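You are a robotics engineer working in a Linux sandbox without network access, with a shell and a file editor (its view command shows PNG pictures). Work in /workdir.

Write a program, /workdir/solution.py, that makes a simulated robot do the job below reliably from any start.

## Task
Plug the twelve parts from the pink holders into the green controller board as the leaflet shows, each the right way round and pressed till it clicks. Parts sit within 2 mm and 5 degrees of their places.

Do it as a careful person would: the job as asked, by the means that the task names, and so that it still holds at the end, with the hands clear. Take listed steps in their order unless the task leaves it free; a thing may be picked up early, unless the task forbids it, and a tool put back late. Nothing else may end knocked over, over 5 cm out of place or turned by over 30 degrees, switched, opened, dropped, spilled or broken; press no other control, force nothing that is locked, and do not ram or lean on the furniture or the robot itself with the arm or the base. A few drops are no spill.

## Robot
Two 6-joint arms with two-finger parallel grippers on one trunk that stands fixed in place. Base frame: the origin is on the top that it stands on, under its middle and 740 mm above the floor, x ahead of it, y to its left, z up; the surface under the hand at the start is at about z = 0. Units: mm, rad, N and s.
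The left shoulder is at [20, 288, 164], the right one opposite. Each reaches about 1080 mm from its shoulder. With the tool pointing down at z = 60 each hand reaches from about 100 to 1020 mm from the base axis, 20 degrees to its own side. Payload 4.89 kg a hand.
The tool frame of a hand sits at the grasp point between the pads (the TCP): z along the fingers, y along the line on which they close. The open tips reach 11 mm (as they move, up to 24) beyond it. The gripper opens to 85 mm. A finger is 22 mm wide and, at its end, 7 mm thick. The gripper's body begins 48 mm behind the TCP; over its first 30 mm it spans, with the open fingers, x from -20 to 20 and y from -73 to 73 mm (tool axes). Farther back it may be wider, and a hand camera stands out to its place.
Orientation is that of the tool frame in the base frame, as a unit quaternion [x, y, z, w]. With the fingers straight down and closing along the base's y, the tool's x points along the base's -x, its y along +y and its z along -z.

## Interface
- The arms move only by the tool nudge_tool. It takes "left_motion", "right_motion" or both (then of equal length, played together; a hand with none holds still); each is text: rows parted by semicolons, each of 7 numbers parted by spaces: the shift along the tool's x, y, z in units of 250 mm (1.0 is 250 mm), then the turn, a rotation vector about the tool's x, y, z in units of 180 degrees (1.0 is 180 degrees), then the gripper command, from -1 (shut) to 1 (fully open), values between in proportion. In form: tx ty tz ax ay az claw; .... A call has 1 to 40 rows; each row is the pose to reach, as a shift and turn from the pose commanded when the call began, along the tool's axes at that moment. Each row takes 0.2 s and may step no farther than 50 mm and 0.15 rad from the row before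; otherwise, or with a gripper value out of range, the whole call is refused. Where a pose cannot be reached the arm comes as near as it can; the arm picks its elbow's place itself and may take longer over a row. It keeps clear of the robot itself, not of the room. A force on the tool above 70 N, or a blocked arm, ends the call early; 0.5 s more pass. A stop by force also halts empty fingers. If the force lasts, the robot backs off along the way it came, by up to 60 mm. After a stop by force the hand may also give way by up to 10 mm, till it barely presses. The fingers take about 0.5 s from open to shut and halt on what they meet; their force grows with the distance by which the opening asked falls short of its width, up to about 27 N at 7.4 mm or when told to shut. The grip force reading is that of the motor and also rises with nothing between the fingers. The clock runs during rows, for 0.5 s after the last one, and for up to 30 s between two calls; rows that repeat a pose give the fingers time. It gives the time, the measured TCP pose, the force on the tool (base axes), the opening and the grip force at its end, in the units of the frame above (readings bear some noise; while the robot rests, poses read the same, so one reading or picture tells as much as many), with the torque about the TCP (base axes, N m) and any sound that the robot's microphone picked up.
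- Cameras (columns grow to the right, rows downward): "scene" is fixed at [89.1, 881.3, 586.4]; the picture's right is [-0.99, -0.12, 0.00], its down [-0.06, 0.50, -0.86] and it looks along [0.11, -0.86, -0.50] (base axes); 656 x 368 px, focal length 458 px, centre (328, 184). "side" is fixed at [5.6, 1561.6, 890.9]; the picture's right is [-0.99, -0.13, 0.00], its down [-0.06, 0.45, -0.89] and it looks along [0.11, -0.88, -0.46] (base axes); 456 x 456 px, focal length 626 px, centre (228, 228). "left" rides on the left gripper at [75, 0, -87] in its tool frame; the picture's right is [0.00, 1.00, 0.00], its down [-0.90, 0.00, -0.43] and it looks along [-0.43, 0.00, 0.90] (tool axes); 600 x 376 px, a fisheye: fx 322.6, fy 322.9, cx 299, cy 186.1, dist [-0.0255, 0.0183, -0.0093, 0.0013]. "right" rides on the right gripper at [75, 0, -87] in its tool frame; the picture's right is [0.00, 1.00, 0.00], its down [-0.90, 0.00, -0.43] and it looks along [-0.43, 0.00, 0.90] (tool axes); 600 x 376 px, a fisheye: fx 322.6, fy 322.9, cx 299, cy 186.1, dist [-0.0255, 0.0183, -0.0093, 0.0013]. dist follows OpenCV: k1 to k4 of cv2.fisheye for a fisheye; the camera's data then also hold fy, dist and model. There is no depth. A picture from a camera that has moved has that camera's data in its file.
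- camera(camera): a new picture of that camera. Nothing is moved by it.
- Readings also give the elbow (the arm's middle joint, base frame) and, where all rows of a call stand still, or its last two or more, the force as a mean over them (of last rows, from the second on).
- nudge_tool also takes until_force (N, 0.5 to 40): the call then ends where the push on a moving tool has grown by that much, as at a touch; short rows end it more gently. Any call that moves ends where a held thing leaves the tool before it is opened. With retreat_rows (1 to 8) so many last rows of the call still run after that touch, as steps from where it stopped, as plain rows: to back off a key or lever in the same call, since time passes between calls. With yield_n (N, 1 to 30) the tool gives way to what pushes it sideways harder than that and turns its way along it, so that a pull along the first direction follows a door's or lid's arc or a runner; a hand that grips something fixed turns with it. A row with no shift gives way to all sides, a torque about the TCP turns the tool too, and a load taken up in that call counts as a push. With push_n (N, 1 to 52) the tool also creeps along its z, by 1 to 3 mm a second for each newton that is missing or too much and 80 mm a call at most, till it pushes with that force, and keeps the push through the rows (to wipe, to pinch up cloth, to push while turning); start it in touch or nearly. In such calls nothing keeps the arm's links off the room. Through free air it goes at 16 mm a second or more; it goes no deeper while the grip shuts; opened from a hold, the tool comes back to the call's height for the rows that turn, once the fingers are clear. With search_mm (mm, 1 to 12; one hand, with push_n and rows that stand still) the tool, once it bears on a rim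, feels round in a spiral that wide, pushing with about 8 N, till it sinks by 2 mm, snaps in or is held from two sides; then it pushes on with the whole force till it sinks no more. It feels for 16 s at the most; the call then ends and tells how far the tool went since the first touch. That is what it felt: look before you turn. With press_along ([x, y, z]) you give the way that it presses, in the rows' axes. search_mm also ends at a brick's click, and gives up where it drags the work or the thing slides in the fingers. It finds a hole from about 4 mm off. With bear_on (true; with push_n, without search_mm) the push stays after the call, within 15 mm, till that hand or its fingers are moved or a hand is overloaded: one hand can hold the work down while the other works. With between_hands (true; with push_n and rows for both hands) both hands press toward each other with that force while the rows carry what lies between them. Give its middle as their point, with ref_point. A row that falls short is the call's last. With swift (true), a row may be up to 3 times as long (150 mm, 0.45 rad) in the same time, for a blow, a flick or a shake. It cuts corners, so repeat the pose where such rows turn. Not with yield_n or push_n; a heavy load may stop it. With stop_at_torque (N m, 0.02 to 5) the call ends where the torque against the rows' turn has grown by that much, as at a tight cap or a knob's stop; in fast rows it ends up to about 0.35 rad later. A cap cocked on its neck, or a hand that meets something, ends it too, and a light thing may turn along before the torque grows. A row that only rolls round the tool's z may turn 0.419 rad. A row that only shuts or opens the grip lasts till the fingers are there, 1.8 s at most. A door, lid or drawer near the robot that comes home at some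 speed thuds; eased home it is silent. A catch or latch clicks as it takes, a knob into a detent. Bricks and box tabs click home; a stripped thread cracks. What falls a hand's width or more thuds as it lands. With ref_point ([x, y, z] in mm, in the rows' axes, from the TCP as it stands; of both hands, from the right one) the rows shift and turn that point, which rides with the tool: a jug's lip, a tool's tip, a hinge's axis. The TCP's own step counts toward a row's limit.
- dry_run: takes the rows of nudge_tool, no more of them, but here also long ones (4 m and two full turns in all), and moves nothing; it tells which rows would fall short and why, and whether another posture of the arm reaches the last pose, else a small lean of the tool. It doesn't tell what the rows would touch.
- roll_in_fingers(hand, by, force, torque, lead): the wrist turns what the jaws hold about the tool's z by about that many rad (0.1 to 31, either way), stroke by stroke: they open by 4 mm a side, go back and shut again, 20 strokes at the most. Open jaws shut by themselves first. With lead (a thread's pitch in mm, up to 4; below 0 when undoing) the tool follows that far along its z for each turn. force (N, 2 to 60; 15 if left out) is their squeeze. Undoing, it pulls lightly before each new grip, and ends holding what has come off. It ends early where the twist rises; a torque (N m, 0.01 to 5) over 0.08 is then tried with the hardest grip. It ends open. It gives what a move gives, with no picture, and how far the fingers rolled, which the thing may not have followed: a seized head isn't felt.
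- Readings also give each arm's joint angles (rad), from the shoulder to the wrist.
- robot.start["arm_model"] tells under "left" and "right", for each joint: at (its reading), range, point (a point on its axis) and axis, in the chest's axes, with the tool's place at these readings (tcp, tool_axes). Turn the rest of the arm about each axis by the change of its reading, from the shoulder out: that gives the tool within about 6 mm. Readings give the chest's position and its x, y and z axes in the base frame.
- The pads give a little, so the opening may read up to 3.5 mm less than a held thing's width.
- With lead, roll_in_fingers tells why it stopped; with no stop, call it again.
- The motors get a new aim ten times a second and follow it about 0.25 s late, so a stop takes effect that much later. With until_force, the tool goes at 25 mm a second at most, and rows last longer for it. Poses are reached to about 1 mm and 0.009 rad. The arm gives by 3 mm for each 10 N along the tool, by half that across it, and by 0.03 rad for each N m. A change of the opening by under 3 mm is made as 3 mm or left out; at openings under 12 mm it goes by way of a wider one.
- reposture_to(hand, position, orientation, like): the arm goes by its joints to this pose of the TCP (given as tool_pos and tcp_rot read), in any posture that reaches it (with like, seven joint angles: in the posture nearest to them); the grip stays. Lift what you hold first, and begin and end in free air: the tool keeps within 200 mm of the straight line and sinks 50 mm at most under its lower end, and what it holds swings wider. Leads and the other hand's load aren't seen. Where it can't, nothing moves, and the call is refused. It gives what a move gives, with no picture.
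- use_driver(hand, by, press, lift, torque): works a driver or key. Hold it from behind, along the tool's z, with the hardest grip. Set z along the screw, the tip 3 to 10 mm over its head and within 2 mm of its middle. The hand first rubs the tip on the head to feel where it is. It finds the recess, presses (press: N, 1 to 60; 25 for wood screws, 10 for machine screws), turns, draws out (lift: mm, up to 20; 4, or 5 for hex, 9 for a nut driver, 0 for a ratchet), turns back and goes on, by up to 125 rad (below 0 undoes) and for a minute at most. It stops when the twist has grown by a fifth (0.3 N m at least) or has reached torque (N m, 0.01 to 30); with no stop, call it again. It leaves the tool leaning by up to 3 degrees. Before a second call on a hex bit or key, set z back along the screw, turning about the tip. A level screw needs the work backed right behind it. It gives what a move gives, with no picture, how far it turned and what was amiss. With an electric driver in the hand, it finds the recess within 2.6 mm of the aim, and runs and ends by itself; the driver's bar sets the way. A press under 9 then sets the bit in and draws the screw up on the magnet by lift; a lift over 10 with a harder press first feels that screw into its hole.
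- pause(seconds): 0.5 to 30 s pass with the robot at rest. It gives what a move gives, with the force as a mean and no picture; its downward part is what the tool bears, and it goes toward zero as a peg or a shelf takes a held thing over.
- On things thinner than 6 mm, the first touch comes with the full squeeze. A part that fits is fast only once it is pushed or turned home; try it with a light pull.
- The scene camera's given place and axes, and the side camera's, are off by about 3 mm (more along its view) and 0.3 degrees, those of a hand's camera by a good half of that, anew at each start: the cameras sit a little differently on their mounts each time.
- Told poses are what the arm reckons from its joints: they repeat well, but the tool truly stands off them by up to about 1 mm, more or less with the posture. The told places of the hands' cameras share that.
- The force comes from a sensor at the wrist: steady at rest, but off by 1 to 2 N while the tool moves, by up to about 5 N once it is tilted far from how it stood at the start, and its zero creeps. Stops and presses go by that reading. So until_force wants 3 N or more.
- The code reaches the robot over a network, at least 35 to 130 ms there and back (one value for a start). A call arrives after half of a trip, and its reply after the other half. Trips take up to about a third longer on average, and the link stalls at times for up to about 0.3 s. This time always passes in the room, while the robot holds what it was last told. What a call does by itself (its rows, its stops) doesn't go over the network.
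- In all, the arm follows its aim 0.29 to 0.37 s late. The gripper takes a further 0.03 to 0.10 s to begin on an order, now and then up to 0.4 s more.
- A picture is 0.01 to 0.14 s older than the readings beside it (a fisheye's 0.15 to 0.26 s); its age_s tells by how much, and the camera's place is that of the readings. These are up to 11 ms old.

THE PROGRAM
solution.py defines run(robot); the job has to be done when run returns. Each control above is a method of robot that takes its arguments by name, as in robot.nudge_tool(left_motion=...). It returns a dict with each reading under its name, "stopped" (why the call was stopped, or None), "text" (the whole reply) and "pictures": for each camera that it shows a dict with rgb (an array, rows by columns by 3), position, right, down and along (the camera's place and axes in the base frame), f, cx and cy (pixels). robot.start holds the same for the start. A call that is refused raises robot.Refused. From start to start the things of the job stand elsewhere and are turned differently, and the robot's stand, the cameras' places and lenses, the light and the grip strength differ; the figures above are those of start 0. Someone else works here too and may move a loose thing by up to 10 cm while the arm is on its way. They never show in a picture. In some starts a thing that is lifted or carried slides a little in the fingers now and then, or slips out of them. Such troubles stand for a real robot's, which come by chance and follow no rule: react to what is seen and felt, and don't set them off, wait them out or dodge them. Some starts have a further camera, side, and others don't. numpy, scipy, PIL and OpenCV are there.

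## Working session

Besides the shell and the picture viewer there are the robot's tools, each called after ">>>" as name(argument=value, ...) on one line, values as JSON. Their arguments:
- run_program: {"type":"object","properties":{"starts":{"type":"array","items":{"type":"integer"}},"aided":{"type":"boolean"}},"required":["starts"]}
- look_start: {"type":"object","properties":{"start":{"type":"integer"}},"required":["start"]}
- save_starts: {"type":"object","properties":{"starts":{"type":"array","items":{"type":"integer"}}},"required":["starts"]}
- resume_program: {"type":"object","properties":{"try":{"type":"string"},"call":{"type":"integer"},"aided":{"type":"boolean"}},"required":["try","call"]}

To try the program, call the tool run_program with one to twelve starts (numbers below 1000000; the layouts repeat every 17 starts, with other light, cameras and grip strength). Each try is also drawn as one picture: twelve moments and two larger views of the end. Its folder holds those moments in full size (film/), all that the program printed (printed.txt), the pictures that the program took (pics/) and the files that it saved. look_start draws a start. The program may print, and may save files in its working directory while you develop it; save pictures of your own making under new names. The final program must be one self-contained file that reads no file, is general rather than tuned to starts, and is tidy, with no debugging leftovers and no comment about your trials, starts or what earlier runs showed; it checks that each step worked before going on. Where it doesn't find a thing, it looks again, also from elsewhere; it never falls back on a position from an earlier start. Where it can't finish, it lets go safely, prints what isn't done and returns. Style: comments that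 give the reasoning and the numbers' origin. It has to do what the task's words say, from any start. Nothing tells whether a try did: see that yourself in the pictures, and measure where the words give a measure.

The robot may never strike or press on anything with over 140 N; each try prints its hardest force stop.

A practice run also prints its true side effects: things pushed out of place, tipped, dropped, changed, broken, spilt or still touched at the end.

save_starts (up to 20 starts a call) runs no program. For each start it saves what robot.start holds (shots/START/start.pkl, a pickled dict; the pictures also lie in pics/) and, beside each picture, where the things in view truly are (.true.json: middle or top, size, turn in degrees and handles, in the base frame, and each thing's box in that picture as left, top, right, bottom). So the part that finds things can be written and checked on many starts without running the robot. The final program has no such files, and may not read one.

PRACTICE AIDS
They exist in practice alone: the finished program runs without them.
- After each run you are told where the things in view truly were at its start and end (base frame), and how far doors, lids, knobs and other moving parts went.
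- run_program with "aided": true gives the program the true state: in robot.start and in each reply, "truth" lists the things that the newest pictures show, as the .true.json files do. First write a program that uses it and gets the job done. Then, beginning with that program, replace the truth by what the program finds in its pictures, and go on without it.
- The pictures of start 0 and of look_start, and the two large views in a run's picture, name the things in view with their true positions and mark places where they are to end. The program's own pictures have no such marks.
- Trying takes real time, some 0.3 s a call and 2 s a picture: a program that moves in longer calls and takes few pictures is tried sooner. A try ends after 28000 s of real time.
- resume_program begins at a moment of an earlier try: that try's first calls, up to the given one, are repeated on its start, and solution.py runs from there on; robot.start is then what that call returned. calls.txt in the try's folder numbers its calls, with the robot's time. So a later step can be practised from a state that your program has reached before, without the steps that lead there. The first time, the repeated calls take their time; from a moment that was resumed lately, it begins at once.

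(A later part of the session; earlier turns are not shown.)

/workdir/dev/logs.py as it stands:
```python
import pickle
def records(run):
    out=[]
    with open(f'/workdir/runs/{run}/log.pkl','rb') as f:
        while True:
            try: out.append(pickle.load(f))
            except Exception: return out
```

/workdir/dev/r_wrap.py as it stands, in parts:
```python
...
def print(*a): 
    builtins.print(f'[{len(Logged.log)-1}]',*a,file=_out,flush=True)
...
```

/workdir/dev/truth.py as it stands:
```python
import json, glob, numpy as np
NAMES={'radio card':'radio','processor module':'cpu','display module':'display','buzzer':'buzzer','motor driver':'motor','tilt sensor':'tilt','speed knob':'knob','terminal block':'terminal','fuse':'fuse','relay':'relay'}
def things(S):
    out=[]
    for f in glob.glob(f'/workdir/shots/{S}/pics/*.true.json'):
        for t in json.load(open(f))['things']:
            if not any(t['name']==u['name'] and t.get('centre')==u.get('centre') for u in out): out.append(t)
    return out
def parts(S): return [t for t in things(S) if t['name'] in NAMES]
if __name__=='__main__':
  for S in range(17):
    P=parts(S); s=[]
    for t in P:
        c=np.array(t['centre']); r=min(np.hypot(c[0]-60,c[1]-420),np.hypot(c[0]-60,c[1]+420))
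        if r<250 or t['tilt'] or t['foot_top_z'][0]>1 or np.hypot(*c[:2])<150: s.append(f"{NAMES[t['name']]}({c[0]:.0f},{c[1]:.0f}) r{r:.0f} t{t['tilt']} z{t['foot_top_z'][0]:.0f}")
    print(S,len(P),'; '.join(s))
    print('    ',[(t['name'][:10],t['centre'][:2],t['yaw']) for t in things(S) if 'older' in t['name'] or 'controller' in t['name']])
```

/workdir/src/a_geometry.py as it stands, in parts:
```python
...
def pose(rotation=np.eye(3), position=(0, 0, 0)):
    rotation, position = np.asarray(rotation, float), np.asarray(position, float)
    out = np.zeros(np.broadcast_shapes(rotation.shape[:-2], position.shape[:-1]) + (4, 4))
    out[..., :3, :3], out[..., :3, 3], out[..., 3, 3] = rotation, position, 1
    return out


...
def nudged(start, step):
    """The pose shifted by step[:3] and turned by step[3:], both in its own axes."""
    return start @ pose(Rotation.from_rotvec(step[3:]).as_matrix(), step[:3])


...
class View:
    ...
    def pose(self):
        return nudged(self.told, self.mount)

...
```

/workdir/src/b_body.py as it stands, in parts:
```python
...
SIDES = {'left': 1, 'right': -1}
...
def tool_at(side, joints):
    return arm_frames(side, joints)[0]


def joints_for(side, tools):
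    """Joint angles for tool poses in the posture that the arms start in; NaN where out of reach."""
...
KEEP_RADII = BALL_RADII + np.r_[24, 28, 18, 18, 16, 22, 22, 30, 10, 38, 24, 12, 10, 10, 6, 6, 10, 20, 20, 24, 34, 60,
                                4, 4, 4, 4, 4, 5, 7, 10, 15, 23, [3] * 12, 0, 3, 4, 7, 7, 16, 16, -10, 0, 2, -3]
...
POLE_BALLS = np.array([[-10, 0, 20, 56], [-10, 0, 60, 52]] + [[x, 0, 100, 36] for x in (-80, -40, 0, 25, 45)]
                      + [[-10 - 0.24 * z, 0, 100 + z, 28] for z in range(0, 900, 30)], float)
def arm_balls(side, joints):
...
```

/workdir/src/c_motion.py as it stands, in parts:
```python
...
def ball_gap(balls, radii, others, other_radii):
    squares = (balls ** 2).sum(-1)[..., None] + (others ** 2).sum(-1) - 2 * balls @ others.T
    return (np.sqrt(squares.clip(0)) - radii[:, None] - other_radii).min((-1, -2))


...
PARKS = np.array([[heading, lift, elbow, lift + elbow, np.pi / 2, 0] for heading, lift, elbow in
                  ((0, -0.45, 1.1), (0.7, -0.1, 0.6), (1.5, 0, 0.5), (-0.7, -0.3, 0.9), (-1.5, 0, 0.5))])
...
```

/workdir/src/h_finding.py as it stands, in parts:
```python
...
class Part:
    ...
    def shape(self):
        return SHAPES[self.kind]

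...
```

```bash
cd /workdir; cat > /tmp/t1.py <<'E'
import sys; sys.path.insert(0,'/workdir/dev')
from logs import records
for run,i in (('025_start112',227),('025_start112',230),('025_start113',227),('025_start113',233)):
    n,k,r=records(run)[i]
    print(run,i,n); print({a:b for a,b in r.items() if a not in('pictures',)}); print(k); print()
E
python /tmp/t1.py | cut -c1-3000; ls dev; cat dev/lib.py
```

```text
025_start112 227 nudge_tool:pick/come_over/go/go_joints
{'stopped': None, 'text': "time_s: 542.1\nleft_tool_pos: [213.8, 286.5, 616.3]\nleft_tcp_rot: [-0.001, 1.0, -0.001, -0.002]\nleft_force: [1.8, -0.6, -1.0]\nleft_wrist_torque: [0.08, 0.25, -0.01]\nleft_finger_gap: 85.1\nleft_grasp_force: 0.1\nleft_joint angles: [-0.005, -0.449, 0.0, 1.1, 0.649, 1.569, -0.003]\nleft_elbow: [-124.1, 412.0, 547.0]\nright_tool_pos: [-31.2, -37.0, 647.9]\nright_tcp_rot: [0.777, -0.629, 0.001, -0.001]\nright_force: [-0.5, -1.0, 0.4]\nright_wrist_torque: [0.15, -0.09, 0.0]\nright_finger_gap: 44.8\nright_grasp_force: 0.0\nright_joint angles: [1.457, 0.045, 0.0, 0.649, 0.695, 1.573, -0.323]\nright_elbow: [54.8, -400.1, 589.1]\nright hand out of reach, approached as far as the arm can: row 3 (row 3: the arm would meet the robot's body; short by 23.0 mm and 0.07 rad)\nright joints allow a turn about the tool's z of: [3.316, -2.618]\nchest position: [-0.1, -0.0, 164.0]\nchest axes: [[1.0, 0.0, 0.0], [0.0, 1.0, 0.0], [0.0, 0.0, 1.0]]", 'time_s': 542.1, 'left_tool_pos': [213.8, 286.5, 616.3], 'left_tcp_rot': [-0.001, 1.0, -0.001, -0.002], 'left_force': [1.8, -0.6, -1.0], 'left_wrist_torque': [0.08, 0.25, -0.01], 'left_finger_gap': 85.1, 'left_grasp_force': 0.1, 'left_joint angles': [-0.005, -0.449, 0.0, 1.1, 0.649, 1.569, -0.003], 'left_elbow': [-124.1, 412.0, 547.0], 'right_tool_pos':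 [-31.2, -37.0, 647.9], 'right_tcp_rot': [0.777, -0.629, 0.001, -0.001], 'right_force': [-0.5, -1.0, 0.4], 'right_wrist_torque': [0.15, -0.09, 0.0], 'right_finger_gap': 44.8, 'right_grasp_force': 0.0, 'right_joint angles': [1.457, 0.045, 0.0, 0.649, 0.695, 1.573, -0.323], 'right_elbow': [54.8, -400.1, 589.1], 'right hand out of reach, approached as far as the arm can': "row 3 (row 3: the arm would meet the robot's body; short by 23.0 mm and 0.07 rad)", "right joints allow a turn about the tool's z of": [3.316, -2.618], 'chest position': [-0.1, -0.0, 164.0], 'chest axes': [[1.0, 0.0, 0.0], [0.0, 1.0, 0.0], [0.0, 0.0, 1.0]]}
{'right_motion': '-0.148687 -0.025160 0.064441 -0.000388 0.000487 -0.036522 0.058824; -0.292825 -0.054592 0.135893 -0.000466 0.000477 -0.072966 0.058824; -0.431165 -0.089431 0.215864 -0.000544 0.000458 -0.109584 0.058824; -0.562975 -0.129374 0.304057 -0.000623 0.000430 -0.146399 0.058824; -0.687543 -0.174075 0.400140 -0.000702 0.000393 -0.183436 0.058824; -0.804180 -0.223140 0.503751 -0.000780 0.000346 -0.220722 0.058824; -0.912227 -0.276138 0.614496 -0.000855 0.000290 -0.258289 0.058824; -1.011046 -0.332591 0.731945 -0.000929 0.000223 -0.296168 0.058824; -1.100033 -0.391983 0.855638 -0.000999 0.000146 -0.334398 0.058824; -1.178614 -0.453757 0.985083 -0.001064 0.000058 -0.373020 0.058824; -1.246240 -0.517312 1.119743 -0.001124 -0.000041 -0.412078 0.058824; -1.302400 -0.582009 1.259049 -0.001177 -0.000151 -0.451623 0.058824; -1.346612 -0.647165 1.402383 -0.001223 -0.000272 -0.491711 0.058824; -1.378432 -0.712057 1.549086 -0.001259 -0.000405 -0.532406 0.058824; -1.397453 -0.775914 1.698432 -0.001285 -0.000550 -0.573777 0.058824; -1.403311 -0.837499 1.848595 -0.001298 -0.000707 -0.615611 0.058824; -1.396136 -0.895315 1.996857 -0.001296 -0.000872 -0.657452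 0.058824; -1.376463 -0.948629 2.142140 -0.001279 -0.001046 -0.699293 0.058824; -1.344943 -0.996790 2.283423 -0.001245 -0.001228 -0.741134 0.058824; -1.302327 -1.039230 2.419723 -0.001192 -0.001416 -0.782975 0.058824; -1.302327 -1.039230 2.419723 -0.001192 -0.001416 -0.782975 0.058824'}

025_start112 230 nudge_tool:pick/come_over/go/go_joints
{'stopped': None, 'text': "time_s: 547.3\nleft_tool_pos: [213.7, 286.5, 616.3]\nleft_tcp_rot: [-0.001, 1.0, -0.001, -0.002]\nleft_force: [1.5, -0.5, -1.0]\nleft_wrist_torque: [0.09, 0.2, -0.01]\nleft_finger_gap: 85.1\nleft_grasp_force: 0.1\nleft_joint angles: [-0.005, -0.449, 0.0, 1.1, 0.649, 1.569, -0.003]\nleft_elbow: [-124.1, 412.0, 547.0]\nright_tool_pos: [-30.5, -36.1, 677.4]\nright_tcp_rot: [0.777, -0.629, 0.0, -0.001]\nright_force: [-1.0, -0.7, -0.2]\nright_wrist_torque: [0.11, -0.16, 0.01]\nright_finger_gap: 44.8\nright_grasp_force: 0.0\nright_joint angles: [1.456, 0.161, 0.0, 0.38, 0.545, 1.573, -0.325]\nright_elbow: [60.9, -351.1, 584.2]\nright hand out of reach, approached as far as the arm can: row 4 (row 4: the arm would meet the robot's body; short by 35.0 mm and 0.052 rad)\nright joints allow a turn about the tool's z of: [1.571, -0.349]\nchest position: [-0.1, -0.0, 164.0]\nchest axes: [[1.0, 0.0, 0.0], [0.0, 1.0, 0.0], [0.0, 0.0, 1.0]]", 'time_s': 547.3, 'left_tool_pos': [213.7, 286.5, 616.3], 'left_tcp_rot': [-0.001, 1.0, -0.001, -0.002], 'left_force': [1.5, -0.5, -1.0], 'left_wrist_torque': [0.09, 0.2, -0.01], 'left_finger_gap': 85.1, 'left_grasp_force': 0.1, 'left_joint angles': [-0.005, -0.449, 0.0, 1.1, 0.649, 1.569, -0.003], 'left_elbow': [-124.1, 412.0, 547.0], 'right_tool_pos': [-30.5, -36.1, 677.4], 'right_tcp_rot': [0.777, -0.629, 0.0, -0.001], 'right_force': [-1.0, -0.7, -0.2], 'right_wrist_torque': [0.11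, -0.16, 0.01], 'right_finger_gap': 44.8, 'right_grasp_force': 0.0, 'right_joint angles': [1.456, 0.161, 0.0, 0.38, 0.545, 1.573, -0.325], 'right_elbow': [60.9, -351.1, 584.2], 'right hand out of reach, approached as far as the arm can': "row 4 (row 4: the arm would meet the robot's body; short by 35.0 mm and 0.052 rad)", "right joints allow a turn about the tool's z of": [1.571, -0.349], 'chest position': [-0.1, -0.0, 164.0], 'chest axes': [[1.0, 0.0, 0.0], [0.0, 1.0, 0.0], [0.0, 0.0, 1.0]]}
{'right_motion': '-0.002715 -0.000529 -0.067569 0.000372 0.000019 -0.000461 0.058824; 0.000100 0.000348 -0.120796 0.000372 0.000019 -0.000461 0.058824; 0.000100 0.000348 -0.120796 0.000372 0.000019 -0.000461 0.058824; -0.109490 -0.068960 -0.057699 0.001225 -0.005383 0.013058 0.058824; -0.211400 -0.141055 0.014487 0.002085 -0.010822 0.026648 0.058824; -0.304846 -0.215297 0.095420 0.002951 -0.016306 0.040317 0.058824; -0.389082 -0.290982 0.184695 0.003826 -0.021841 0.054071 0.058824; -0.463406 -0.367344 0.281846 0.004711 -0.027434 0.067917 0.058824; -0.527168 -0.443560 0.386338 0.005606 -0.033091 0.081864 0.058824; -0.579774 -0.518747 0.497567 0.006513 -0.038820 0.095917 0.058824; -0.579774 -0.518747 0.497567 0.006513 -0.038820 0.095917 0.058824; -0.495992 -0.437277 0.513476 0.009655 -0.026720 0.092063 0.058824; -0.408346 -0.360270 0.530739 0.013327 -0.014736 0.087920 0.058824; -0.408346 -0.360270 0.530739 0.013327 -0.014736 0.087920 0.058824; -0.480026 -0.446826 0.639271 0.014348 -0.010692 0.100480 0.058824'}

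025_start113 227 nudge_tool:pick/come_over/go/go_joints
{'stopped': None, 'text': "time_s: 523.7\nleft_tool_pos: [212.6, 285.2, 616.3]\nleft_tcp_rot: [-0.001, 1.0, 0.001, -0.002]\nleft_force: [0.1, -0.2, 0.4]\nleft_wrist_torque: [0.01, 0.03, 0.01]\nleft_finger_gap: 85.2\nleft_grasp_force: 0.1\nleft_joint angles: [0.007, -0.447, 0.0, 1.1, 0.649, 1.573, 0.009]\nleft_elbow: [-124.0, 413.9, 547.0]\nright_tool_pos: [-38.9, -52.6, 672.7]\nright_tcp_rot: [0.759, -0.651, -0.008, -0.018]\nright_force: [1.4, -0.8, 0.5]\nright_wrist_torque: [0.14, 0.2, 0.01]\nright_finger_gap: 45.2\nright_grasp_force: 0.1\nright_joint angles: [1.478, 0.056, 0.0, 0.55, 0.648, 1.578, -0.244]\nright_elbow: [55.0, -396.2, 588.0]\nright hand out of reach, approached as far as the arm can: row 2 (row 2: the arm would meet the robot's body; short by 4.0 mm and 0.017 rad)\nright joints allow a turn about the tool's z of: [0.0, -0.175]\nchest position: [0.1, 0.1, 164.0]\nchest axes: [[1.0, 0.0, 0.0], [0.0, 1.0, 0.0], [0.0, 0.0, 1.0]]\nhead pan, tilt: [0.206, 1.028]", 'time_s': 523.7, 'left_tool_pos': [212.6, 285.2, 616.3], 'left_tcp_rot': [-0.001, 1.0, 0.001, -0.002], 'left_force': [0.1, -0.2, 0.4], 'left_wrist_torque': [0.01, 0.03, 0.01], 'left_finger_gap': 85.2, 'left_grasp_force': 0.1, 'left_joint angles': [0.007, -0.447, 0.0, 1.1, 0.649, 1.573, 0.009], 'left_elbow': [-124.0, 413.9, 547.0], 'right_tool_pos': [-38.9, -52.6, 672.7], 'right_tcp_rot': [0.759, -0.651, -0.008, -0.018], 'right_force': [1.4, -0.8, 0.5], 'right_wrist_torque': [0.14, 0.2, 0.01], 'right_finger_gap': 45.2, 'right_grasp_force': 0.1, 'right_joint angles': [1.478, 0.056, 0.0, 0.55, 0.648, 1.578, -0.244], 'right_elbow': [55.0, -396.2, 588.0], 'right hand out of reach, approached as far as the arm can': "row 2 (row 2: the arm would meet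 the robot's body; short by 4.0 mm and 0.017 rad)", "right joints allow a turn about the tool's z of": [0.0, -0.175], 'chest position': [0.1, 0.1, 164.0], 'chest axes': [[1.0, 0.0, 0.0], [0.0, 1.0, 0.0], [0.0, 0.0, 1.0]], 'head pan, tilt': [0.206, 1.028]}
{'right_motion': '-0.149229 -0.014621 0.039052 0.002423 -0.006304 -0.038028 0.058824; -0.296306 -0.031104 0.083230 0.005562 -0.012704 -0.076584 0.058824; -0.440915 -0.049474 0.133091 0.009611 -0.018777 -0.115395 0.058824; -0.581706 -0.069555 0.188176 0.014535 -0.024409 -0.154188 0.058824; -0.718288 -0.091257 0.248262 0.020309 -0.029527 -0.192937 0.058824; -0.718288 -0.091257 0.248262 0.020309 -0.029527 -0.192937 0.058824; -0.790984 -0.228971 0.299492 0.028441 -0.019968 -0.212488 0.058824; -0.851816 -0.372122 0.351283 0.034998 -0.009297 -0.231977 0.058824; -0.900565 -0.519651 0.403574 0.039876 0.002279 -0.251399 0.058824; -0.937098 -0.670516 0.456308 0.042996 0.014550 -0.270749 0.058824; -0.937098 -0.670516 0.456308 0.042996 0.014550 -0.270749 0.058824; -0.939771 -0.743869 0.592079 0.024051 0.029222 -0.264718 0.058824; -0.929676 -0.814254 0.729067 0.004260 0.042793 -0.258109 0.058824; -0.907015 -0.880394 0.866664 -0.016360 0.055247 -0.250922 0.058824; -0.907015 -0.880394 0.866664 -0.016360 0.055247 -0.250922 0.058824; -0.997300 -0.983046 0.945585 -0.012585 0.048249 -0.267983 0.058824; -1.079914 -1.089874 1.027316 -0.008026 0.041774 -0.285152 0.058824; -1.154526 -1.200432 1.111739 -0.002711 0.035892 -0.302428 0.058824'}

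025_start113 233 nudge_tool:pick/come_over/go/go_joints
{'stopped': None, 'text': "time_s: 533.0\nleft_tool_pos: [212.5, 285.2, 616.3]\nleft_tcp_rot: [-0.001, 1.0, 0.001, -0.002]\nleft_force: [0.3, -0.3, 0.4]\nleft_wrist_torque: [0.03, 0.05, 0.01]\nleft_finger_gap: 85.2\nleft_grasp_force: 0.0\nleft_joint angles: [0.007, -0.447, 0.0, 1.1, 0.649, 1.573, 0.009]\nleft_elbow: [-124.0, 413.9, 547.0]\nright_tool_pos: [-39.0, -52.7, 672.6]\nright_tcp_rot: [0.759, -0.651, -0.009, -0.019]\nright_force: [1.3, -1.0, 0.6]\nright_wrist_torque: [0.15, 0.19, 0.01]\nright_finger_gap: 45.2\nright_grasp_force: 0.0\nright_joint angles: [1.48, 0.054, 0.0, 0.553, 0.649, 1.58, -0.244]\nright_elbow: [55.0, -396.2, 588.0]\nright hand out of reach, approached as far as the arm can: row 1 (row 1: the arm would meet the robot's body; short by 19.0 mm and 0.0 rad)\nright joints allow a turn about the tool's z of: [0.0, -0.175]\nchest position: [0.1, 0.1, 164.0]\nchest axes: [[1.0, 0.0, 0.0], [0.0, 1.0, 0.0], [0.0, 0.0, 1.0]]\nhead pan, tilt: [0.206, 1.028]", 'time_s': 533.0, 'left_tool_pos': [212.5, 285.2, 616.3], 'left_tcp_rot': [-0.001, 1.0, 0.001, -0.002], 'left_force': [0.3, -0.3, 0.4], 'left_wrist_torque': [0.03, 0.05, 0.01], 'left_finger_gap': 85.2, 'left_grasp_force': 0.0, 'left_joint angles': [0.007, -0.447, 0.0, 1.1, 0.649, 1.573, 0.009], 'left_elbow': [-124.0, 413.9, 547.0], 'right_tool_pos': [-39.0, -52.7, 672.6], 'right_tcp_rot': [0.759, -0.651, -0.009, -0.019], 'right_force': [1.3, -1.0, 0.6], 'right_wrist_torque': [0.15, 0.19, 0.01], 'right_finger_gap': 45.2, 'right_grasp_force': 0.0, 'right_joint angles': [1.48, 0.054, 0.0, 0.553, 0.649, 1.58, -0.244], 'right_elbow': [55.0, -396.2, 588.0], 'right hand out of reach, approached as far as the arm can': "row 1 (row 1: the arm would meet the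 robot's body; short by 19.0 mm and 0.0 rad)", "right joints allow a turn about the tool's z of": [0.0, -0.175], 'chest position': [0.1, 0.1, 164.0], 'chest axes': [[1.0, 0.0, 0.0], [0.0, 1.0, 0.0], [0.0, 0.0, 1.0]], 'head pan, tilt': [0.206, 1.028]}
{'right_motion': '-0.007304 -0.002896 -0.075452 0.000619 -0.000044 -0.000049 0.058824; -0.003738 -0.002351 -0.120632 0.000619 -0.000044 -0.000049 0.058824; -0.003738 -0.002351 -0.120632 0.000619 -0.000044 -0.000049 0.058824; -0.111036 -0.096595 -0.034728 0.004491 0.007719 0.037044 0.058824; -0.201647 -0.192755 0.066860 0.008701 0.015163 0.073406 0.058824; -0.274549 -0.288869 0.181871 0.013230 0.022300 0.108997 0.058824; -0.329256 -0.383062 0.308035 0.018061 0.029142 0.143799 0.058824; -0.365732 -0.473598 0.443158 0.023180 0.035704 0.177811 0.058824; -0.365732 -0.473598 0.443158 0.023180 0.035704 0.177811 0.058824; -0.404097 -0.574367 0.502016 0.021086 0.040089 0.217841 0.058824; -0.435425 -0.678413 0.562384 0.019155 0.044653 0.257858 0.058824; -0.459517 -0.785223 0.624188 0.017382 0.049412 0.297857 0.058824; -0.476208 -0.894271 0.687358 0.015764 0.054384 0.337836 0.058824; -0.476208 -0.894271 0.687358 0.015764 0.054384 0.337836 0.058824; -0.466322 -1.045450 0.666483 0.027597 0.028563 0.368693 0.058824; -0.444957 -1.193525 0.639198 0.039547 0.002608 0.399399 0.058824; -0.412236 -1.337470 0.605912 0.051628 -0.023581 0.429871 0.058824; -0.412236 -1.337470 0.605912 0.051628 -0.023581 0.429871 0.058824'}

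brief.sh
build.py
fake.py
lib.py
lint.py
logm.py
logs.py
mont.py
old_run.py
r_data.py
r_drop.py
r_dry.py
r_log.py
r_skew.py
r_survey.py
r_wrap.py
t1.py
t2.py
t3.py
t4.py
t5.py
t6.py
t7.py
t8.py
t_awk.py
t_awk2.py
t_awk3.py
t_board.py
t_board2.py
t_board3.py
t_calls.py
t_col.py
t_col2.py
t_conf.py
t_dim.py
t_disp.py
t_exam.py
t_exam2.py
t_find.py
t_fit.py
t_full.py
t_grips.py
t_hit.py
t_insp.py
t_keep.py
t_kin.py
t_kind.py
t_kind2.py
t_layouts.py
t_onboard.py
t_q.py
t_route.py
t_see.py
t_short.py
t_slide.py
t_top.py
t_trap.py
t_zone.py
truth.py
x_base.py
x_cam.py
x_kin.py
x_wiggle.py
import glob, pickle, sys, time, os, re
for _f in sorted(glob.glob('/workdir/src/[a-y]_*.py')):
    exec(compile(open(_f).read(), _f, 'exec'))
np.set_printoptions(precision=2, suppress=True, linewidth=200)
sys.path.insert(0, '/workdir/dev')
def show(name, ims, cols=None, scale=1):
    ims=[cv2.resize(np.clip(i,0,255).astype(np.uint8),None,fx=scale,fy=scale,interpolation=cv2.INTER_CUBIC if scale>1 else cv2.INTER_AREA) if scale!=1 else np.clip(i,0,255).astype(np.uint8) for i in ims]
    ims=[np.dstack([i]*3) if i.ndim==2 else i for i in ims]
    cols=cols or len(ims)
    h=max(i.shape[0] for i in ims); w=max(i.shape[1] for i in ims)
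    ims=[cv2.copyMakeBorder(i,0,h-i.shape[0],0,w-i.shape[1],0) for i in ims]
    while len(ims)%cols: ims.append(ims[0]*0)
    cv2.imwrite('/workdir/v/'+name+'.png',np.vstack([np.hstack(ims[i:i+cols]) for i in range(0,len(ims),cols)])[:,:,::-1])
class Replay:
    """stands in for the robot: gives the readings of a log"""
    class Refused(Exception): pass
    def __init__(s,log): s.start=log[0][2]
def load_views(run, mounts=None):
    """(tag, arm, view, truth) for each picture of a logged run"""
    log=pickle.load(open(f'/workdir/runs/{run}/log.pkl','rb')); rob=Replay(log); cell=Cell(rob); out=[]
    for tag,k,r in log:
        if 'left_tool_pos' in r: cell.readings=r
        for name,pic in r.get('pictures',{}).items():
            if name in SIDES:
                arm=next(a for a in cell.arms if a.name==name)
                rob.camera=lambda camera,r=r: r
                v=arm.look(); v.tool=arm.tool; v.gap=arm.gap
            else:
                v=View(pic); cell.mask_robot(v)
            v.tag=tag; v.name=name; v.truth=r.get('truth'); out.append(v)
    return cell,out
def ortho(v,G):
    px=v.project(G); return sample(v.rgb,px), v.shows(px)&((G-v.eye)@v.pose[:3,2]>0)
from truth import NAMES
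def crop(v,c,size=50,px=200,up=None):
    """virtual pinhole view at point c"""
    z=unit(c-v.eye); x=unit(np.cross(z,up if up is not None else -v.pose[:3,1])); y=np.cross(z,x)
    g=(np.arange(px)-px/2+.5)*size/px
    G=c+g[None,:,None]*x+g[:,None,None]*y; p=v.project(G).astype(np.float32)
    return cv2.remap(v.rgb,p[...,0],p[...,1],cv2.INTER_CUBIC), (lambda P: (lambda Q: np.stack([Q@x,Q@y],-1)*px/size+px/2-.5)(v.eye+(P-v.eye)*(length(c-v.eye)/((P-v.eye)@z))[...,None]-c))
def part_sets(V):
    out={}
    for v in V:
        m=re.search(r'part (\w+) (-?\d+) (-?\d+)',v.tag)
        if m:
            c=np.array([float(m[2]),float(m[3])]); T=[t for t in v.truth if t['name'] in NAMES and length(t['centre'][:2]-c)<6]
            e=out.setdefault(m[0],[m[1],None,[]]); e[2].append(v)
            if T: e[1]=T[0]
    return [e for e in out.values() if e[1]]
RUNS=['015_start%d'%s for s in (18,19,24,26,31,33)]
def prepared(run, verbose=False):
    cell,V=load_views(run); b=Bench(); casts={}
    for v in V:
        if v.name=='side': continue
        casts[v.name]=balance(v,casts.get(v.name))
        if 'part' not in v.tag and 'board' not in v.tag: b.add(v)
    g=[T for T in b.rectangles(b.green,BOARD_HALF) if T[0,3]<600][0]
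    B=[v for v in V if 'board' in v.tag]; T=rough_board(min(B,key=lambda v:length(v.eye-g[:3,3])),g)
    B+=[v for v in V if 'survey' in v.tag]
    T,share=fit_board(B,T,(5,5,.3,.03),[a.mount for a in cell.arms],reaches=(5,4,3,2,2,1.5,1.5))
    if verbose:
        print(run,T[:3,3],np.degrees(np.arctan2(T[1,0],T[0,0])).round(2),round(share,2),*[a.mount*(1,1,1,57.3,57.3,57.3) for a in cell.arms])
        print('   ',*[ (lambda r:f'{v.name[0]} {offset(T,r[0])[[0,1]]} {r[1]:.2f}')(fit_board([v],T,(3,3,.01,.01))) for v in B[:6]])
    b.board=T; b.update(); return cell,V,b
def fatten(v):
    if not hasattr(v,'smooth'):
        v.rgb=v.rgb.astype(np.float32); v.smooth=cv2.GaussianBlur(v.rgb,(0,0),0.7); v.colours=(log_colours(v.smooth)+v.cast).astype(np.float32)
    return v
def dataset(run):
    return pickle.load(open(f'/tmp/{run}.pkl','rb'))
def overlay(v,shape,T,c,size=52,px=200):
    im,pr=crop(v,c,size,px); im=im.clip(0,255).astype(np.uint8).copy()
    s=((v.eye-place(T,shape.middle[None])[0])@T[:3,:3]@SIGHTS.T).argmax()
    for p in pr(place(T,shape.edge_points[shape.edge_weights[s]>0])): cv2.circle(im,tuple(np.rint(p*4).astype(int)),2,(0,255,255),-1,cv2.LINE_AA,2)
    m=(shape.print_weights[s]>0)&(np.abs(shape.pattern)>.62)
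    for p in pr(place(T,shape.print_points[m])).astype(int):
        if 0<=p.min() and p.max()<px: im[p[1],p[0]]=(255,0,255)
    return im
def describe(T): return np.degrees(np.arctan2(T[1,0],T[0,0])), np.degrees(np.arccos(T[2,2].clip(-1,1)))
from logs import records
class Session:
    """a logged run: views by call number, with the mounts and the board fitted as in the run"""
    def __init__(s,run):
        s.run=run; s.log=records(run); s.rob=Replay(s.log); s.cell=Cell(s.rob)
        for arm in s.cell.arms: arm.frame=arm.view(s.log[0][2]['pictures'][arm.name])
        f=f'/tmp/sess_{run}.pkl'
        if not os.path.exists(f):
            b=Bench(); S=[s.view(i) for i in s.calls('map_bench/see/look')][:9]; B=[s.view(i) for i in s.calls('measure_board/see/look')]
            for v in S: b.add(v)
            g=[T for T in b.rectangles(b.green,BOARD_HALF) if T[0,3]<600][0]
            T,share=fit_board(B+S,rough_board(min(B,key=lambda v:length(v.eye-g[:3,3])),g),(5,5,.3,.03),[a.mount for a in s.cell.arms],reaches=(5,4,3,2,2,1.5,1.5))
            pickle.dump((T,[a.mount for a in s.cell.arms]),open(f,'wb'))
        s.board,m=pickle.load(open(f,'rb'))
        for a,x in zip(s.cell.arms,m): a.mount[:]=x
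    def calls(s,tag): return [i for i,(n,k,r) in enumerate(s.log) if tag in n]
    def at(s,i):
        s.cell.readings=next(r for n,k,r in s.log[i::-1] if 'left_tool_pos' in r)
    def view(s,i):
        s.at(i); (name,pic),=s.log[i][2]['pictures'].items(); arm=next(a for a in s.cell.arms if a.name==name)
        v=arm.view(pic); v.tool=arm.tool; v.truth=s.log[i][2].get('truth'); v.rgb=pic['rgb'].astype(np.float32); return v
def rebuilt(S,upto=10**6):
    """the Scene of a logged run, with its map and board"""
    b=Bench(); calls=[i for i in S.calls('map_bench/see/look') if i<upto]
    for i in calls[:9]: b.add(S.view(i))
    S.at(0); f=View(S.log[0][2]['pictures']['scene']); S.cell.mask_robot(f); balance(f); b.add(f)
    for arm in S.cell.arms: b.add(arm.frame)
    b.board=S.board; b.update(); sc=Scene(S.cell); sc.bench=b; sc.board=S.board; S.cell.room=b.room(); sc.map_heights(); return sc
```

```bash
cd /workdir; cat > /tmp/t2.py <<'E'
import sys,glob,pickle,re; sys.path.insert(0,'/workdir/dev')
import numpy as np
np.set_printoptions(precision=2,suppress=True,linewidth=200)
for d in sorted(glob.glob('runs/02[45]_*')):
    with open(d+'/log.pkl','rb') as f:
        r=pickle.load(f)
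    if isinstance(r,list): r=r[0]
    s=r[2]; p=s['pictures']['scene']
    print(d[5:],np.array(p['position']),np.array(p['along']),s.get('head pan, tilt'),'side' in s['pictures'],[k for k in s if 'head' in k])
E
python /tmp/t2.py; cat dev/r_dry.py; cat dev/t_keep.py | head -60; ls runs | head -40
```

```text
024_start102 [ 339.3  813.3 1120.7] [-0.16 -0.6  -0.79] None True []
024_start103 [345.1 741.6 743.8] [-0.13 -0.69 -0.71] None True []
024_start104 [468.3 175.3 890.9] [-0.21 -0.65 -0.73] None True []
024_start105 [-101.9  -10.8  840.7] [ 0.4  -0.07 -0.92] [-0.183, 1.157] True ['head pan, tilt']
024_start106 [597.7 308.3 903.7] [-0.4  -0.36 -0.84] None True []
024_start107 [ 404.   781.8 1230. ] [-0.17 -0.54 -0.83] None True []
025_start108 [ 627.8 -668.9  810.2] [-0.48  0.46 -0.75] None True []
025_start109 [622.3 509.7 973.6] [-0.34 -0.52 -0.79] None True []
025_start110 [-100.4    2.4  841.1] [ 0.41  0.02 -0.91] [0.04, 1.15] True ['head pan, tilt']
025_start111 [ 287.8 1087.6  859.3] [-0.05 -0.8  -0.6 ] None True []
025_start112 [332.7 767.5 635.3] [-0.03 -0.81 -0.58] None True []
025_start113 [-93.5  13.8 848.8] [ 0.51  0.11 -0.86] [0.206, 1.028] True ['head pan, tilt']


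import pickle, time, re
def run(robot):
    cell=Cell(robot); cell.room.back_wall=690; cell.room.right_wall=min(cell.room.right_wall,-590)
    L,R=cell.arms; seed=int(abs(L.tool[0,3])*10); rng=np.random.default_rng(seed); out=[]; t0=time.time()
    for arm in cell.arms:
        T=arm.tool; T[2,3]=max(T[2,3],350); arm.slide(T,40)
    R.go_joints(PARKS[0])
    def raw(q):
        balls=arm_balls(-1,q); a,b=OWN_PAIRS
        own=(length(balls[:,a]-balls[:,b])-BALL_RADII[a]-BALL_RADII[b]).min(-1)
        return np.stack([own,ball_gap(balls,BALL_RADII,POLE_BALLS[:,:3],POLE_BALLS[:,3]),R.clearance_to_other(q)+SELF_MARGIN])
    for pi,park in enumerate(PARKS):
        R.go_joints(PARKS[0]); L.go_joints(park); R.go(pose(turn('z',rad(0))@DOWN,(400,-150,360)))
        q0=R.joints; n=0
        while n<45:
            kind=n%3 if pi<2 else 2*(n%3>0)
            r=rng.uniform(80,330); a=rng.uniform(-2,2)
            p=[np.array([60+r*np.cos(a),-420+r*np.sin(a)]),np.array([rng.uniform(0,150),rng.uniform(-150,150)]),np.array([60+r*np.cos(a),420+r*np.sin(a)])][kind]
            T=pose(turn('z',rng.uniform(-np.pi,np.pi))@turn('y',rng.normal(0,.45))@turn('x',rng.normal(0,.1))@DOWN,(*p,rng.uniform(25,110) if rng.random()<.75 else rng.uniform(100,500)))
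            q1=joints_for(-1,T)
            if not (np.isfinite(q1).all() and (q1>JOINT_RANGE[:,0]).all() and (q1<JOINT_RANGE[:,1]+(0,0,.06,0,0,0)).all()): continue
            Q=np.linspace(q0,q1,400); c=raw(Q); m=c.min(0)
            if m.min()>15 or c[:,np.argmax(m<15)].argmin()!=kind: continue
            W=tool_at(-1,Q); W=W[:,:3,3]-242*W[:,:3,2]
            if length(W[:,:2]-(60,-420)).min()<160: continue
            i0=np.argmax(m<(60 if kind else 35)); i1=np.argmax(m<-12) if m.min()<-12 else 399
            if i0<10: continue
            idx=np.r_[np.linspace(0,i0,11)[1:-1],np.linspace(i0,i1,31)].astype(int)
            steps=offset(R.tool,tool_at(-1,Q[idx]))/(250,250,250,np.pi,np.pi,np.pi)
            try: rep=robot.dry_run(right_motion='; '.join(' '.join(f'{v:.6f}' for v in (*s,1)) for s in steps))
            except robot.Refused as e: continue
            out.append((Q[idx],L.joints,kind,rep['text'])); n+=1
        pickle.dump(out,open('dry.pkl','wb'))
        if time.time()-t0>420: break
    print(len(out),time.time()-t0)
from lib import *
D=[e for f in glob.glob('runs/*/dry.pkl') for e in pickle.load(open(f,'rb'))]
free=[];stop=[]
for Q,L,kind,text in D:
    m=re.search(r'fall short: rows? (\d+)',text)
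    n=int(m[1])-1 if m else len(Q)
    if m and 'meet' not in text: continue
    free+=[(-1,q,L) for q in Q[max(n-3,0):n]] if n>0 else []
    if m and n>0: stop.append((-1,Q[n],L))
for run,i in (('022_start33',272),('022_start9',126),('022_start9',393),('022_start9',396)):
    S=Session(run); S.at(i); arm=next(a for a in S.cell.arms if a.name+'_motion' in S.log[i][1]); stop.append((arm.side,arm.joints,arm.other.joints))
def clear(e,extra):
    side,q,o=e; R=np.r_[KEEP_RADII,extra[:,3]]; links=np.r_[BALL_LINKS,[8]*len(extra)]
    b=np.r_[arm_balls(side,q),place(tool_at(side,q),extra[:,:3])]; ob=np.r_[arm_balls(-side,o),place(tool_at(-side,o),extra[:,:3])]
    a,c=np.nonzero((links[:,None]>=6)&(links<=2)|(links[:,None]==8)&(links==4))
    return np.array([(length(b[a]-b[c])-R[a]-R[c]).min(),ball_gap(b,R,POLE_BALLS[:,:3],POLE_BALLS[:,3]+6),ball_gap(b,R,ob,R)])
print(len(D),len(free),len(stop))
for y,z,r in ((0,0,0),(42,-5,20),(42,-5,26),(42,-8,32),(48,-20,30),(48,-20,36),(45,-25,36),(45,-25,42)):
    ex=np.array([[0,y,z,r],[0,-y,z,r]],float)
    s=np.array([clear(e,ex).min() for e in stop]); f=np.array([clear(e,ex).min() for e in free])
    print(y,z,r,'stops pct',np.percentile(s,[5,50,90,97,100]).round(),'>0:',(s>0).sum(),s[-4:].round(),'free',np.percentile(f,[5,25,50]).round())
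002_start1
003_start0
004_start0
006_start17
007_start4
008_start4
009_start4
010_start4
011_start4
012_start4
013_start10
014_start10
014_start14
014_start2
015_start18
015_start19
015_start24
015_start26
015_start31
015_start33
016_start19
016_start2
016_start36
017_start0
017_start1
017_start16
017_start9
018_start9
019_start1
019_start14
019_start16
019_start2
020_start3
020_start33
020_start4
020_start5
020_start6
020_start7
021_start10
021_start11
```

```bash
cd /workdir; cat > dev/t_head.py <<'E'
from lib import *
# all poses that the arms have passed near the pole's top, and those at which they were held up
free=[];stop=[]
for d in sorted(glob.glob('runs/02[0-9]_*/log.pkl')):
    run=d.split('/')[1]; log=records(run); prev=log[0][2]
    for i,(n,k,r) in enumerate(log[1:],1):
        if 'left_tool_pos' not in r: continue
        for name,side in SIDES.items():
            if name+'_motion' in k:
                T0=pose(Rotation.from_quat(prev[name+'_tcp_rot']).as_matrix(),prev[name+'_tool_pos'])
                rows=np.array([[float(x) for x in row.split()] for row in k[name+'_motion'].split(';')])[:,:6]*(250,250,250,np.pi,np.pi,np.pi)
                if 'would meet' in r['text']:
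                    q=np.delete(r[name+'_joint angles'],2)
                    if tool_at(side,q)[2,3]>450: stop.append((side,q,run,i))
                elif not r['stopped']:
                    Ts=np.array([nudged(T0,s) for s in rows]); Ts=Ts[(Ts[:,2,3]>450)&(np.abs(Ts[:,1,3])<260)&(Ts[:,0,3]<150)]
                    if len(Ts): free+=[(side,q) for q in joints_for(side,Ts)]
        prev=r
pickle.dump((free,stop),open('/tmp/head.pkl','wb'))
print(len(free),len(stop))
for s in stop: print(s,tool_at(s[0],s[1])[:3,3])
E
python dev/t_head.py; python - <<'E'
import cv2,numpy as np
a=cv2.imread('/workdir/start0/pics/000_side.png'); 
import glob
ims=[cv2.imread(f) for f in sorted(glob.glob('/workdir/shots/*/pics/*side.png'))[:8]]
print(len(ims),[i.shape for i in ims])
ims=[cv2.resize(i,(400,int(400*i.shape[0]/i.shape[1]))) for i in ims]
h=max(i.shape[0] for i in ims); ims=[cv2.copyMakeBorder(i,0,h-i.shape[0],0,0,0) for i in ims]
cv2.imwrite('/workdir/v/sides.png',np.vstack([np.hstack(ims[:4]),np.hstack(ims[4:8])]))
E
```

```text
833 5
(-1, array([ 1.46,  0.04,  0.65,  0.69,  1.57, -0.32]), '025_start112', 227) [-30.58 -37.15 648.  ]
(-1, array([ 1.46,  0.16,  0.38,  0.55,  1.57, -0.33]), '025_start112', 230) [-30.1  -36.18 677.93]
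(-1, array([ 1.48,  0.06,  0.55,  0.65,  1.58, -0.24]), '025_start113', 227) [-38.59 -52.14 672.95]
(-1, array([ 1.48,  0.05,  0.55,  0.65,  1.58, -0.24]), '025_start113', 230) [-38.18 -52.95 672.67]
(-1, array([ 1.48,  0.05,  0.55,  0.65,  1.58, -0.24]), '025_start113', 233) [-38.9  -52.91 672.78]
8 [(456, 456, 3), (456, 456, 3), (456, 456, 3), (456, 456, 3), (456, 456, 3), (456, 456, 3), (456, 456, 3), (456, 456, 3)]
```

View /workdir/v/sides.png

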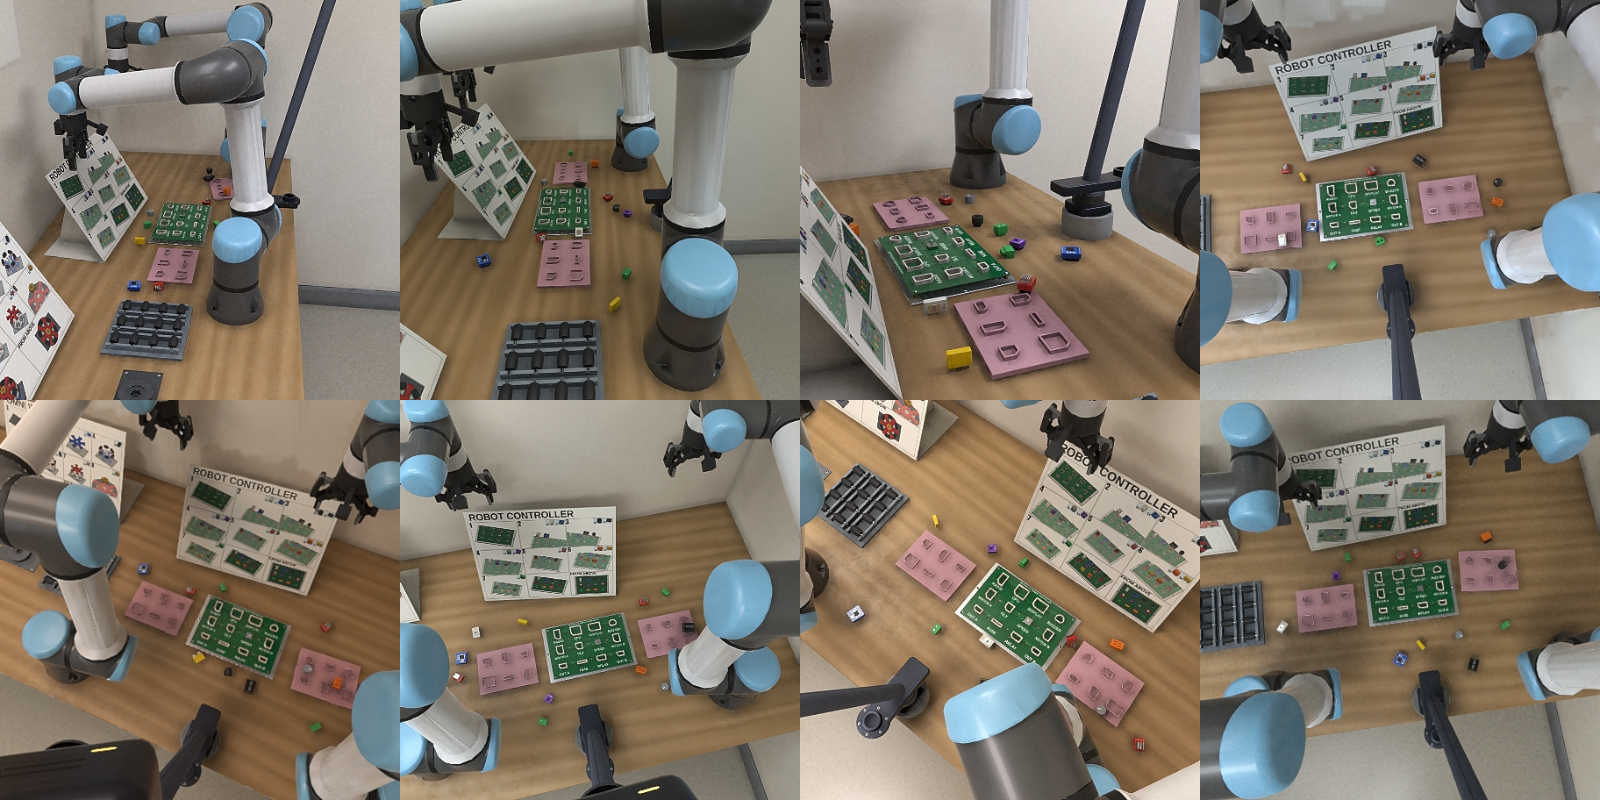

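```bash
cd /workdir; cat > dev/t_head2.py <<'E'
from lib import *
free,stop=pickle.load(open('/tmp/head.pkl','rb'))
F=np.array([arm_balls(s,q) for s,q in free if np.isfinite(q).all()]); S=np.array([arm_balls(e[0],e[1]) for e in stop])
P=np.array([arm_balls(s,q) for q in PARKS for s in (1,-1)])
for x in (-100,-125,-150,-175):
  for z in (820,850,880,910):
    c=np.array([[x,0,z]],float)
    g=lambda B: ball_gap(B,KEEP_RADII,c,np.zeros(1))
    print(x,z,'stop',g(S).round(),'free',np.percentile(g(F),[0,1,3,10]).round(),'parks',g(P).round()[::2])
print('pole',ball_gap(S,KEEP_RADII,POLE_BALLS[:,:3],POLE_BALLS[:,3]+6),np.percentile(ball_gap(F,KEEP_RADII,POLE_BALLS[:,:3],POLE_BALLS[:,3]+6),[0,1,3,10]),ball_gap(P,KEEP_RADII,POLE_BALLS[:,:3],POLE_BALLS[:,3]+6))
E
python dev/t_head2.py
```

```text
-100 820 stop [34. 35. 40. 40. 40.] free [28. 34. 39. 52.] parks [267. 234.  76. 254. 435.]
-100 850 stop [36. 34. 39. 40. 39.] free [28. 35. 39. 51.] parks [289. 242.  88. 275. 449.]
-100 880 stop [34. 36. 41. 42. 41.] free [29. 34. 41. 51.] parks [306. 250.  87. 297. 465.]
-100 910 stop [33. 34. 41. 41. 41.] free [31. 34. 41. 54.] parks [309. 246.  87. 320. 481.]
-125 820 stop [57. 57. 59. 59. 59.] free [52. 57. 59. 74.] parks [266. 256.  90. 266. 445.]
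-125 850 stop [58. 57. 58. 59. 58.] free [52. 57. 58. 74.] parks [288. 263.  99. 286. 459.]
-125 880 stop [57. 58. 60. 60. 60.] free [53. 58. 60. 73.] parks [311. 266.  98. 307. 474.]
-125 910 stop [56. 57. 59. 60. 59.] free [55. 56. 59. 74.] parks [324. 262.  98. 330. 490.]
-150 820 stop [80. 77. 80. 81. 80.] free [76. 79. 80. 93.] parks [267. 278. 107. 278. 455.]
-150 850 stop [81. 80. 80. 80. 79.] free [76. 80. 80. 95.] parks [289. 285. 113. 298. 469.]
-150 880 stop [80. 82. 81. 81. 81.] free [77. 80. 81. 94.] parks [312. 283. 112. 319. 484.]
-150 910 stop [80. 80. 80. 81. 80.] free [79. 80. 80. 96.] parks [335. 279. 112. 341. 500.]
-175 820 stop [104.  95.  98.  99.  98.] free [ 93.  98.  98. 113.] parks [269. 300. 118. 292. 467.]
-175 850 stop [105. 104. 102. 102. 102.] free [100. 102. 104. 117.] parks [291. 306. 129. 311. 480.]
-175 880 stop [104. 105. 103. 103. 103.] free [101. 103. 104. 116.] parks [314. 300. 128. 331. 495.]
-175 910 stop [104. 104. 103. 103. 102.] free [102. 102. 103. 117.] parks [337. 297. 128. 353. 511.]
pole [10.19 15.82 15.93 16.68 16.24] [-6.13  2.15  9.69 19.32] [118.11 118.11 185.38 185.38  60.07  60.07 134.72 134.72 269.05 269.05]
```

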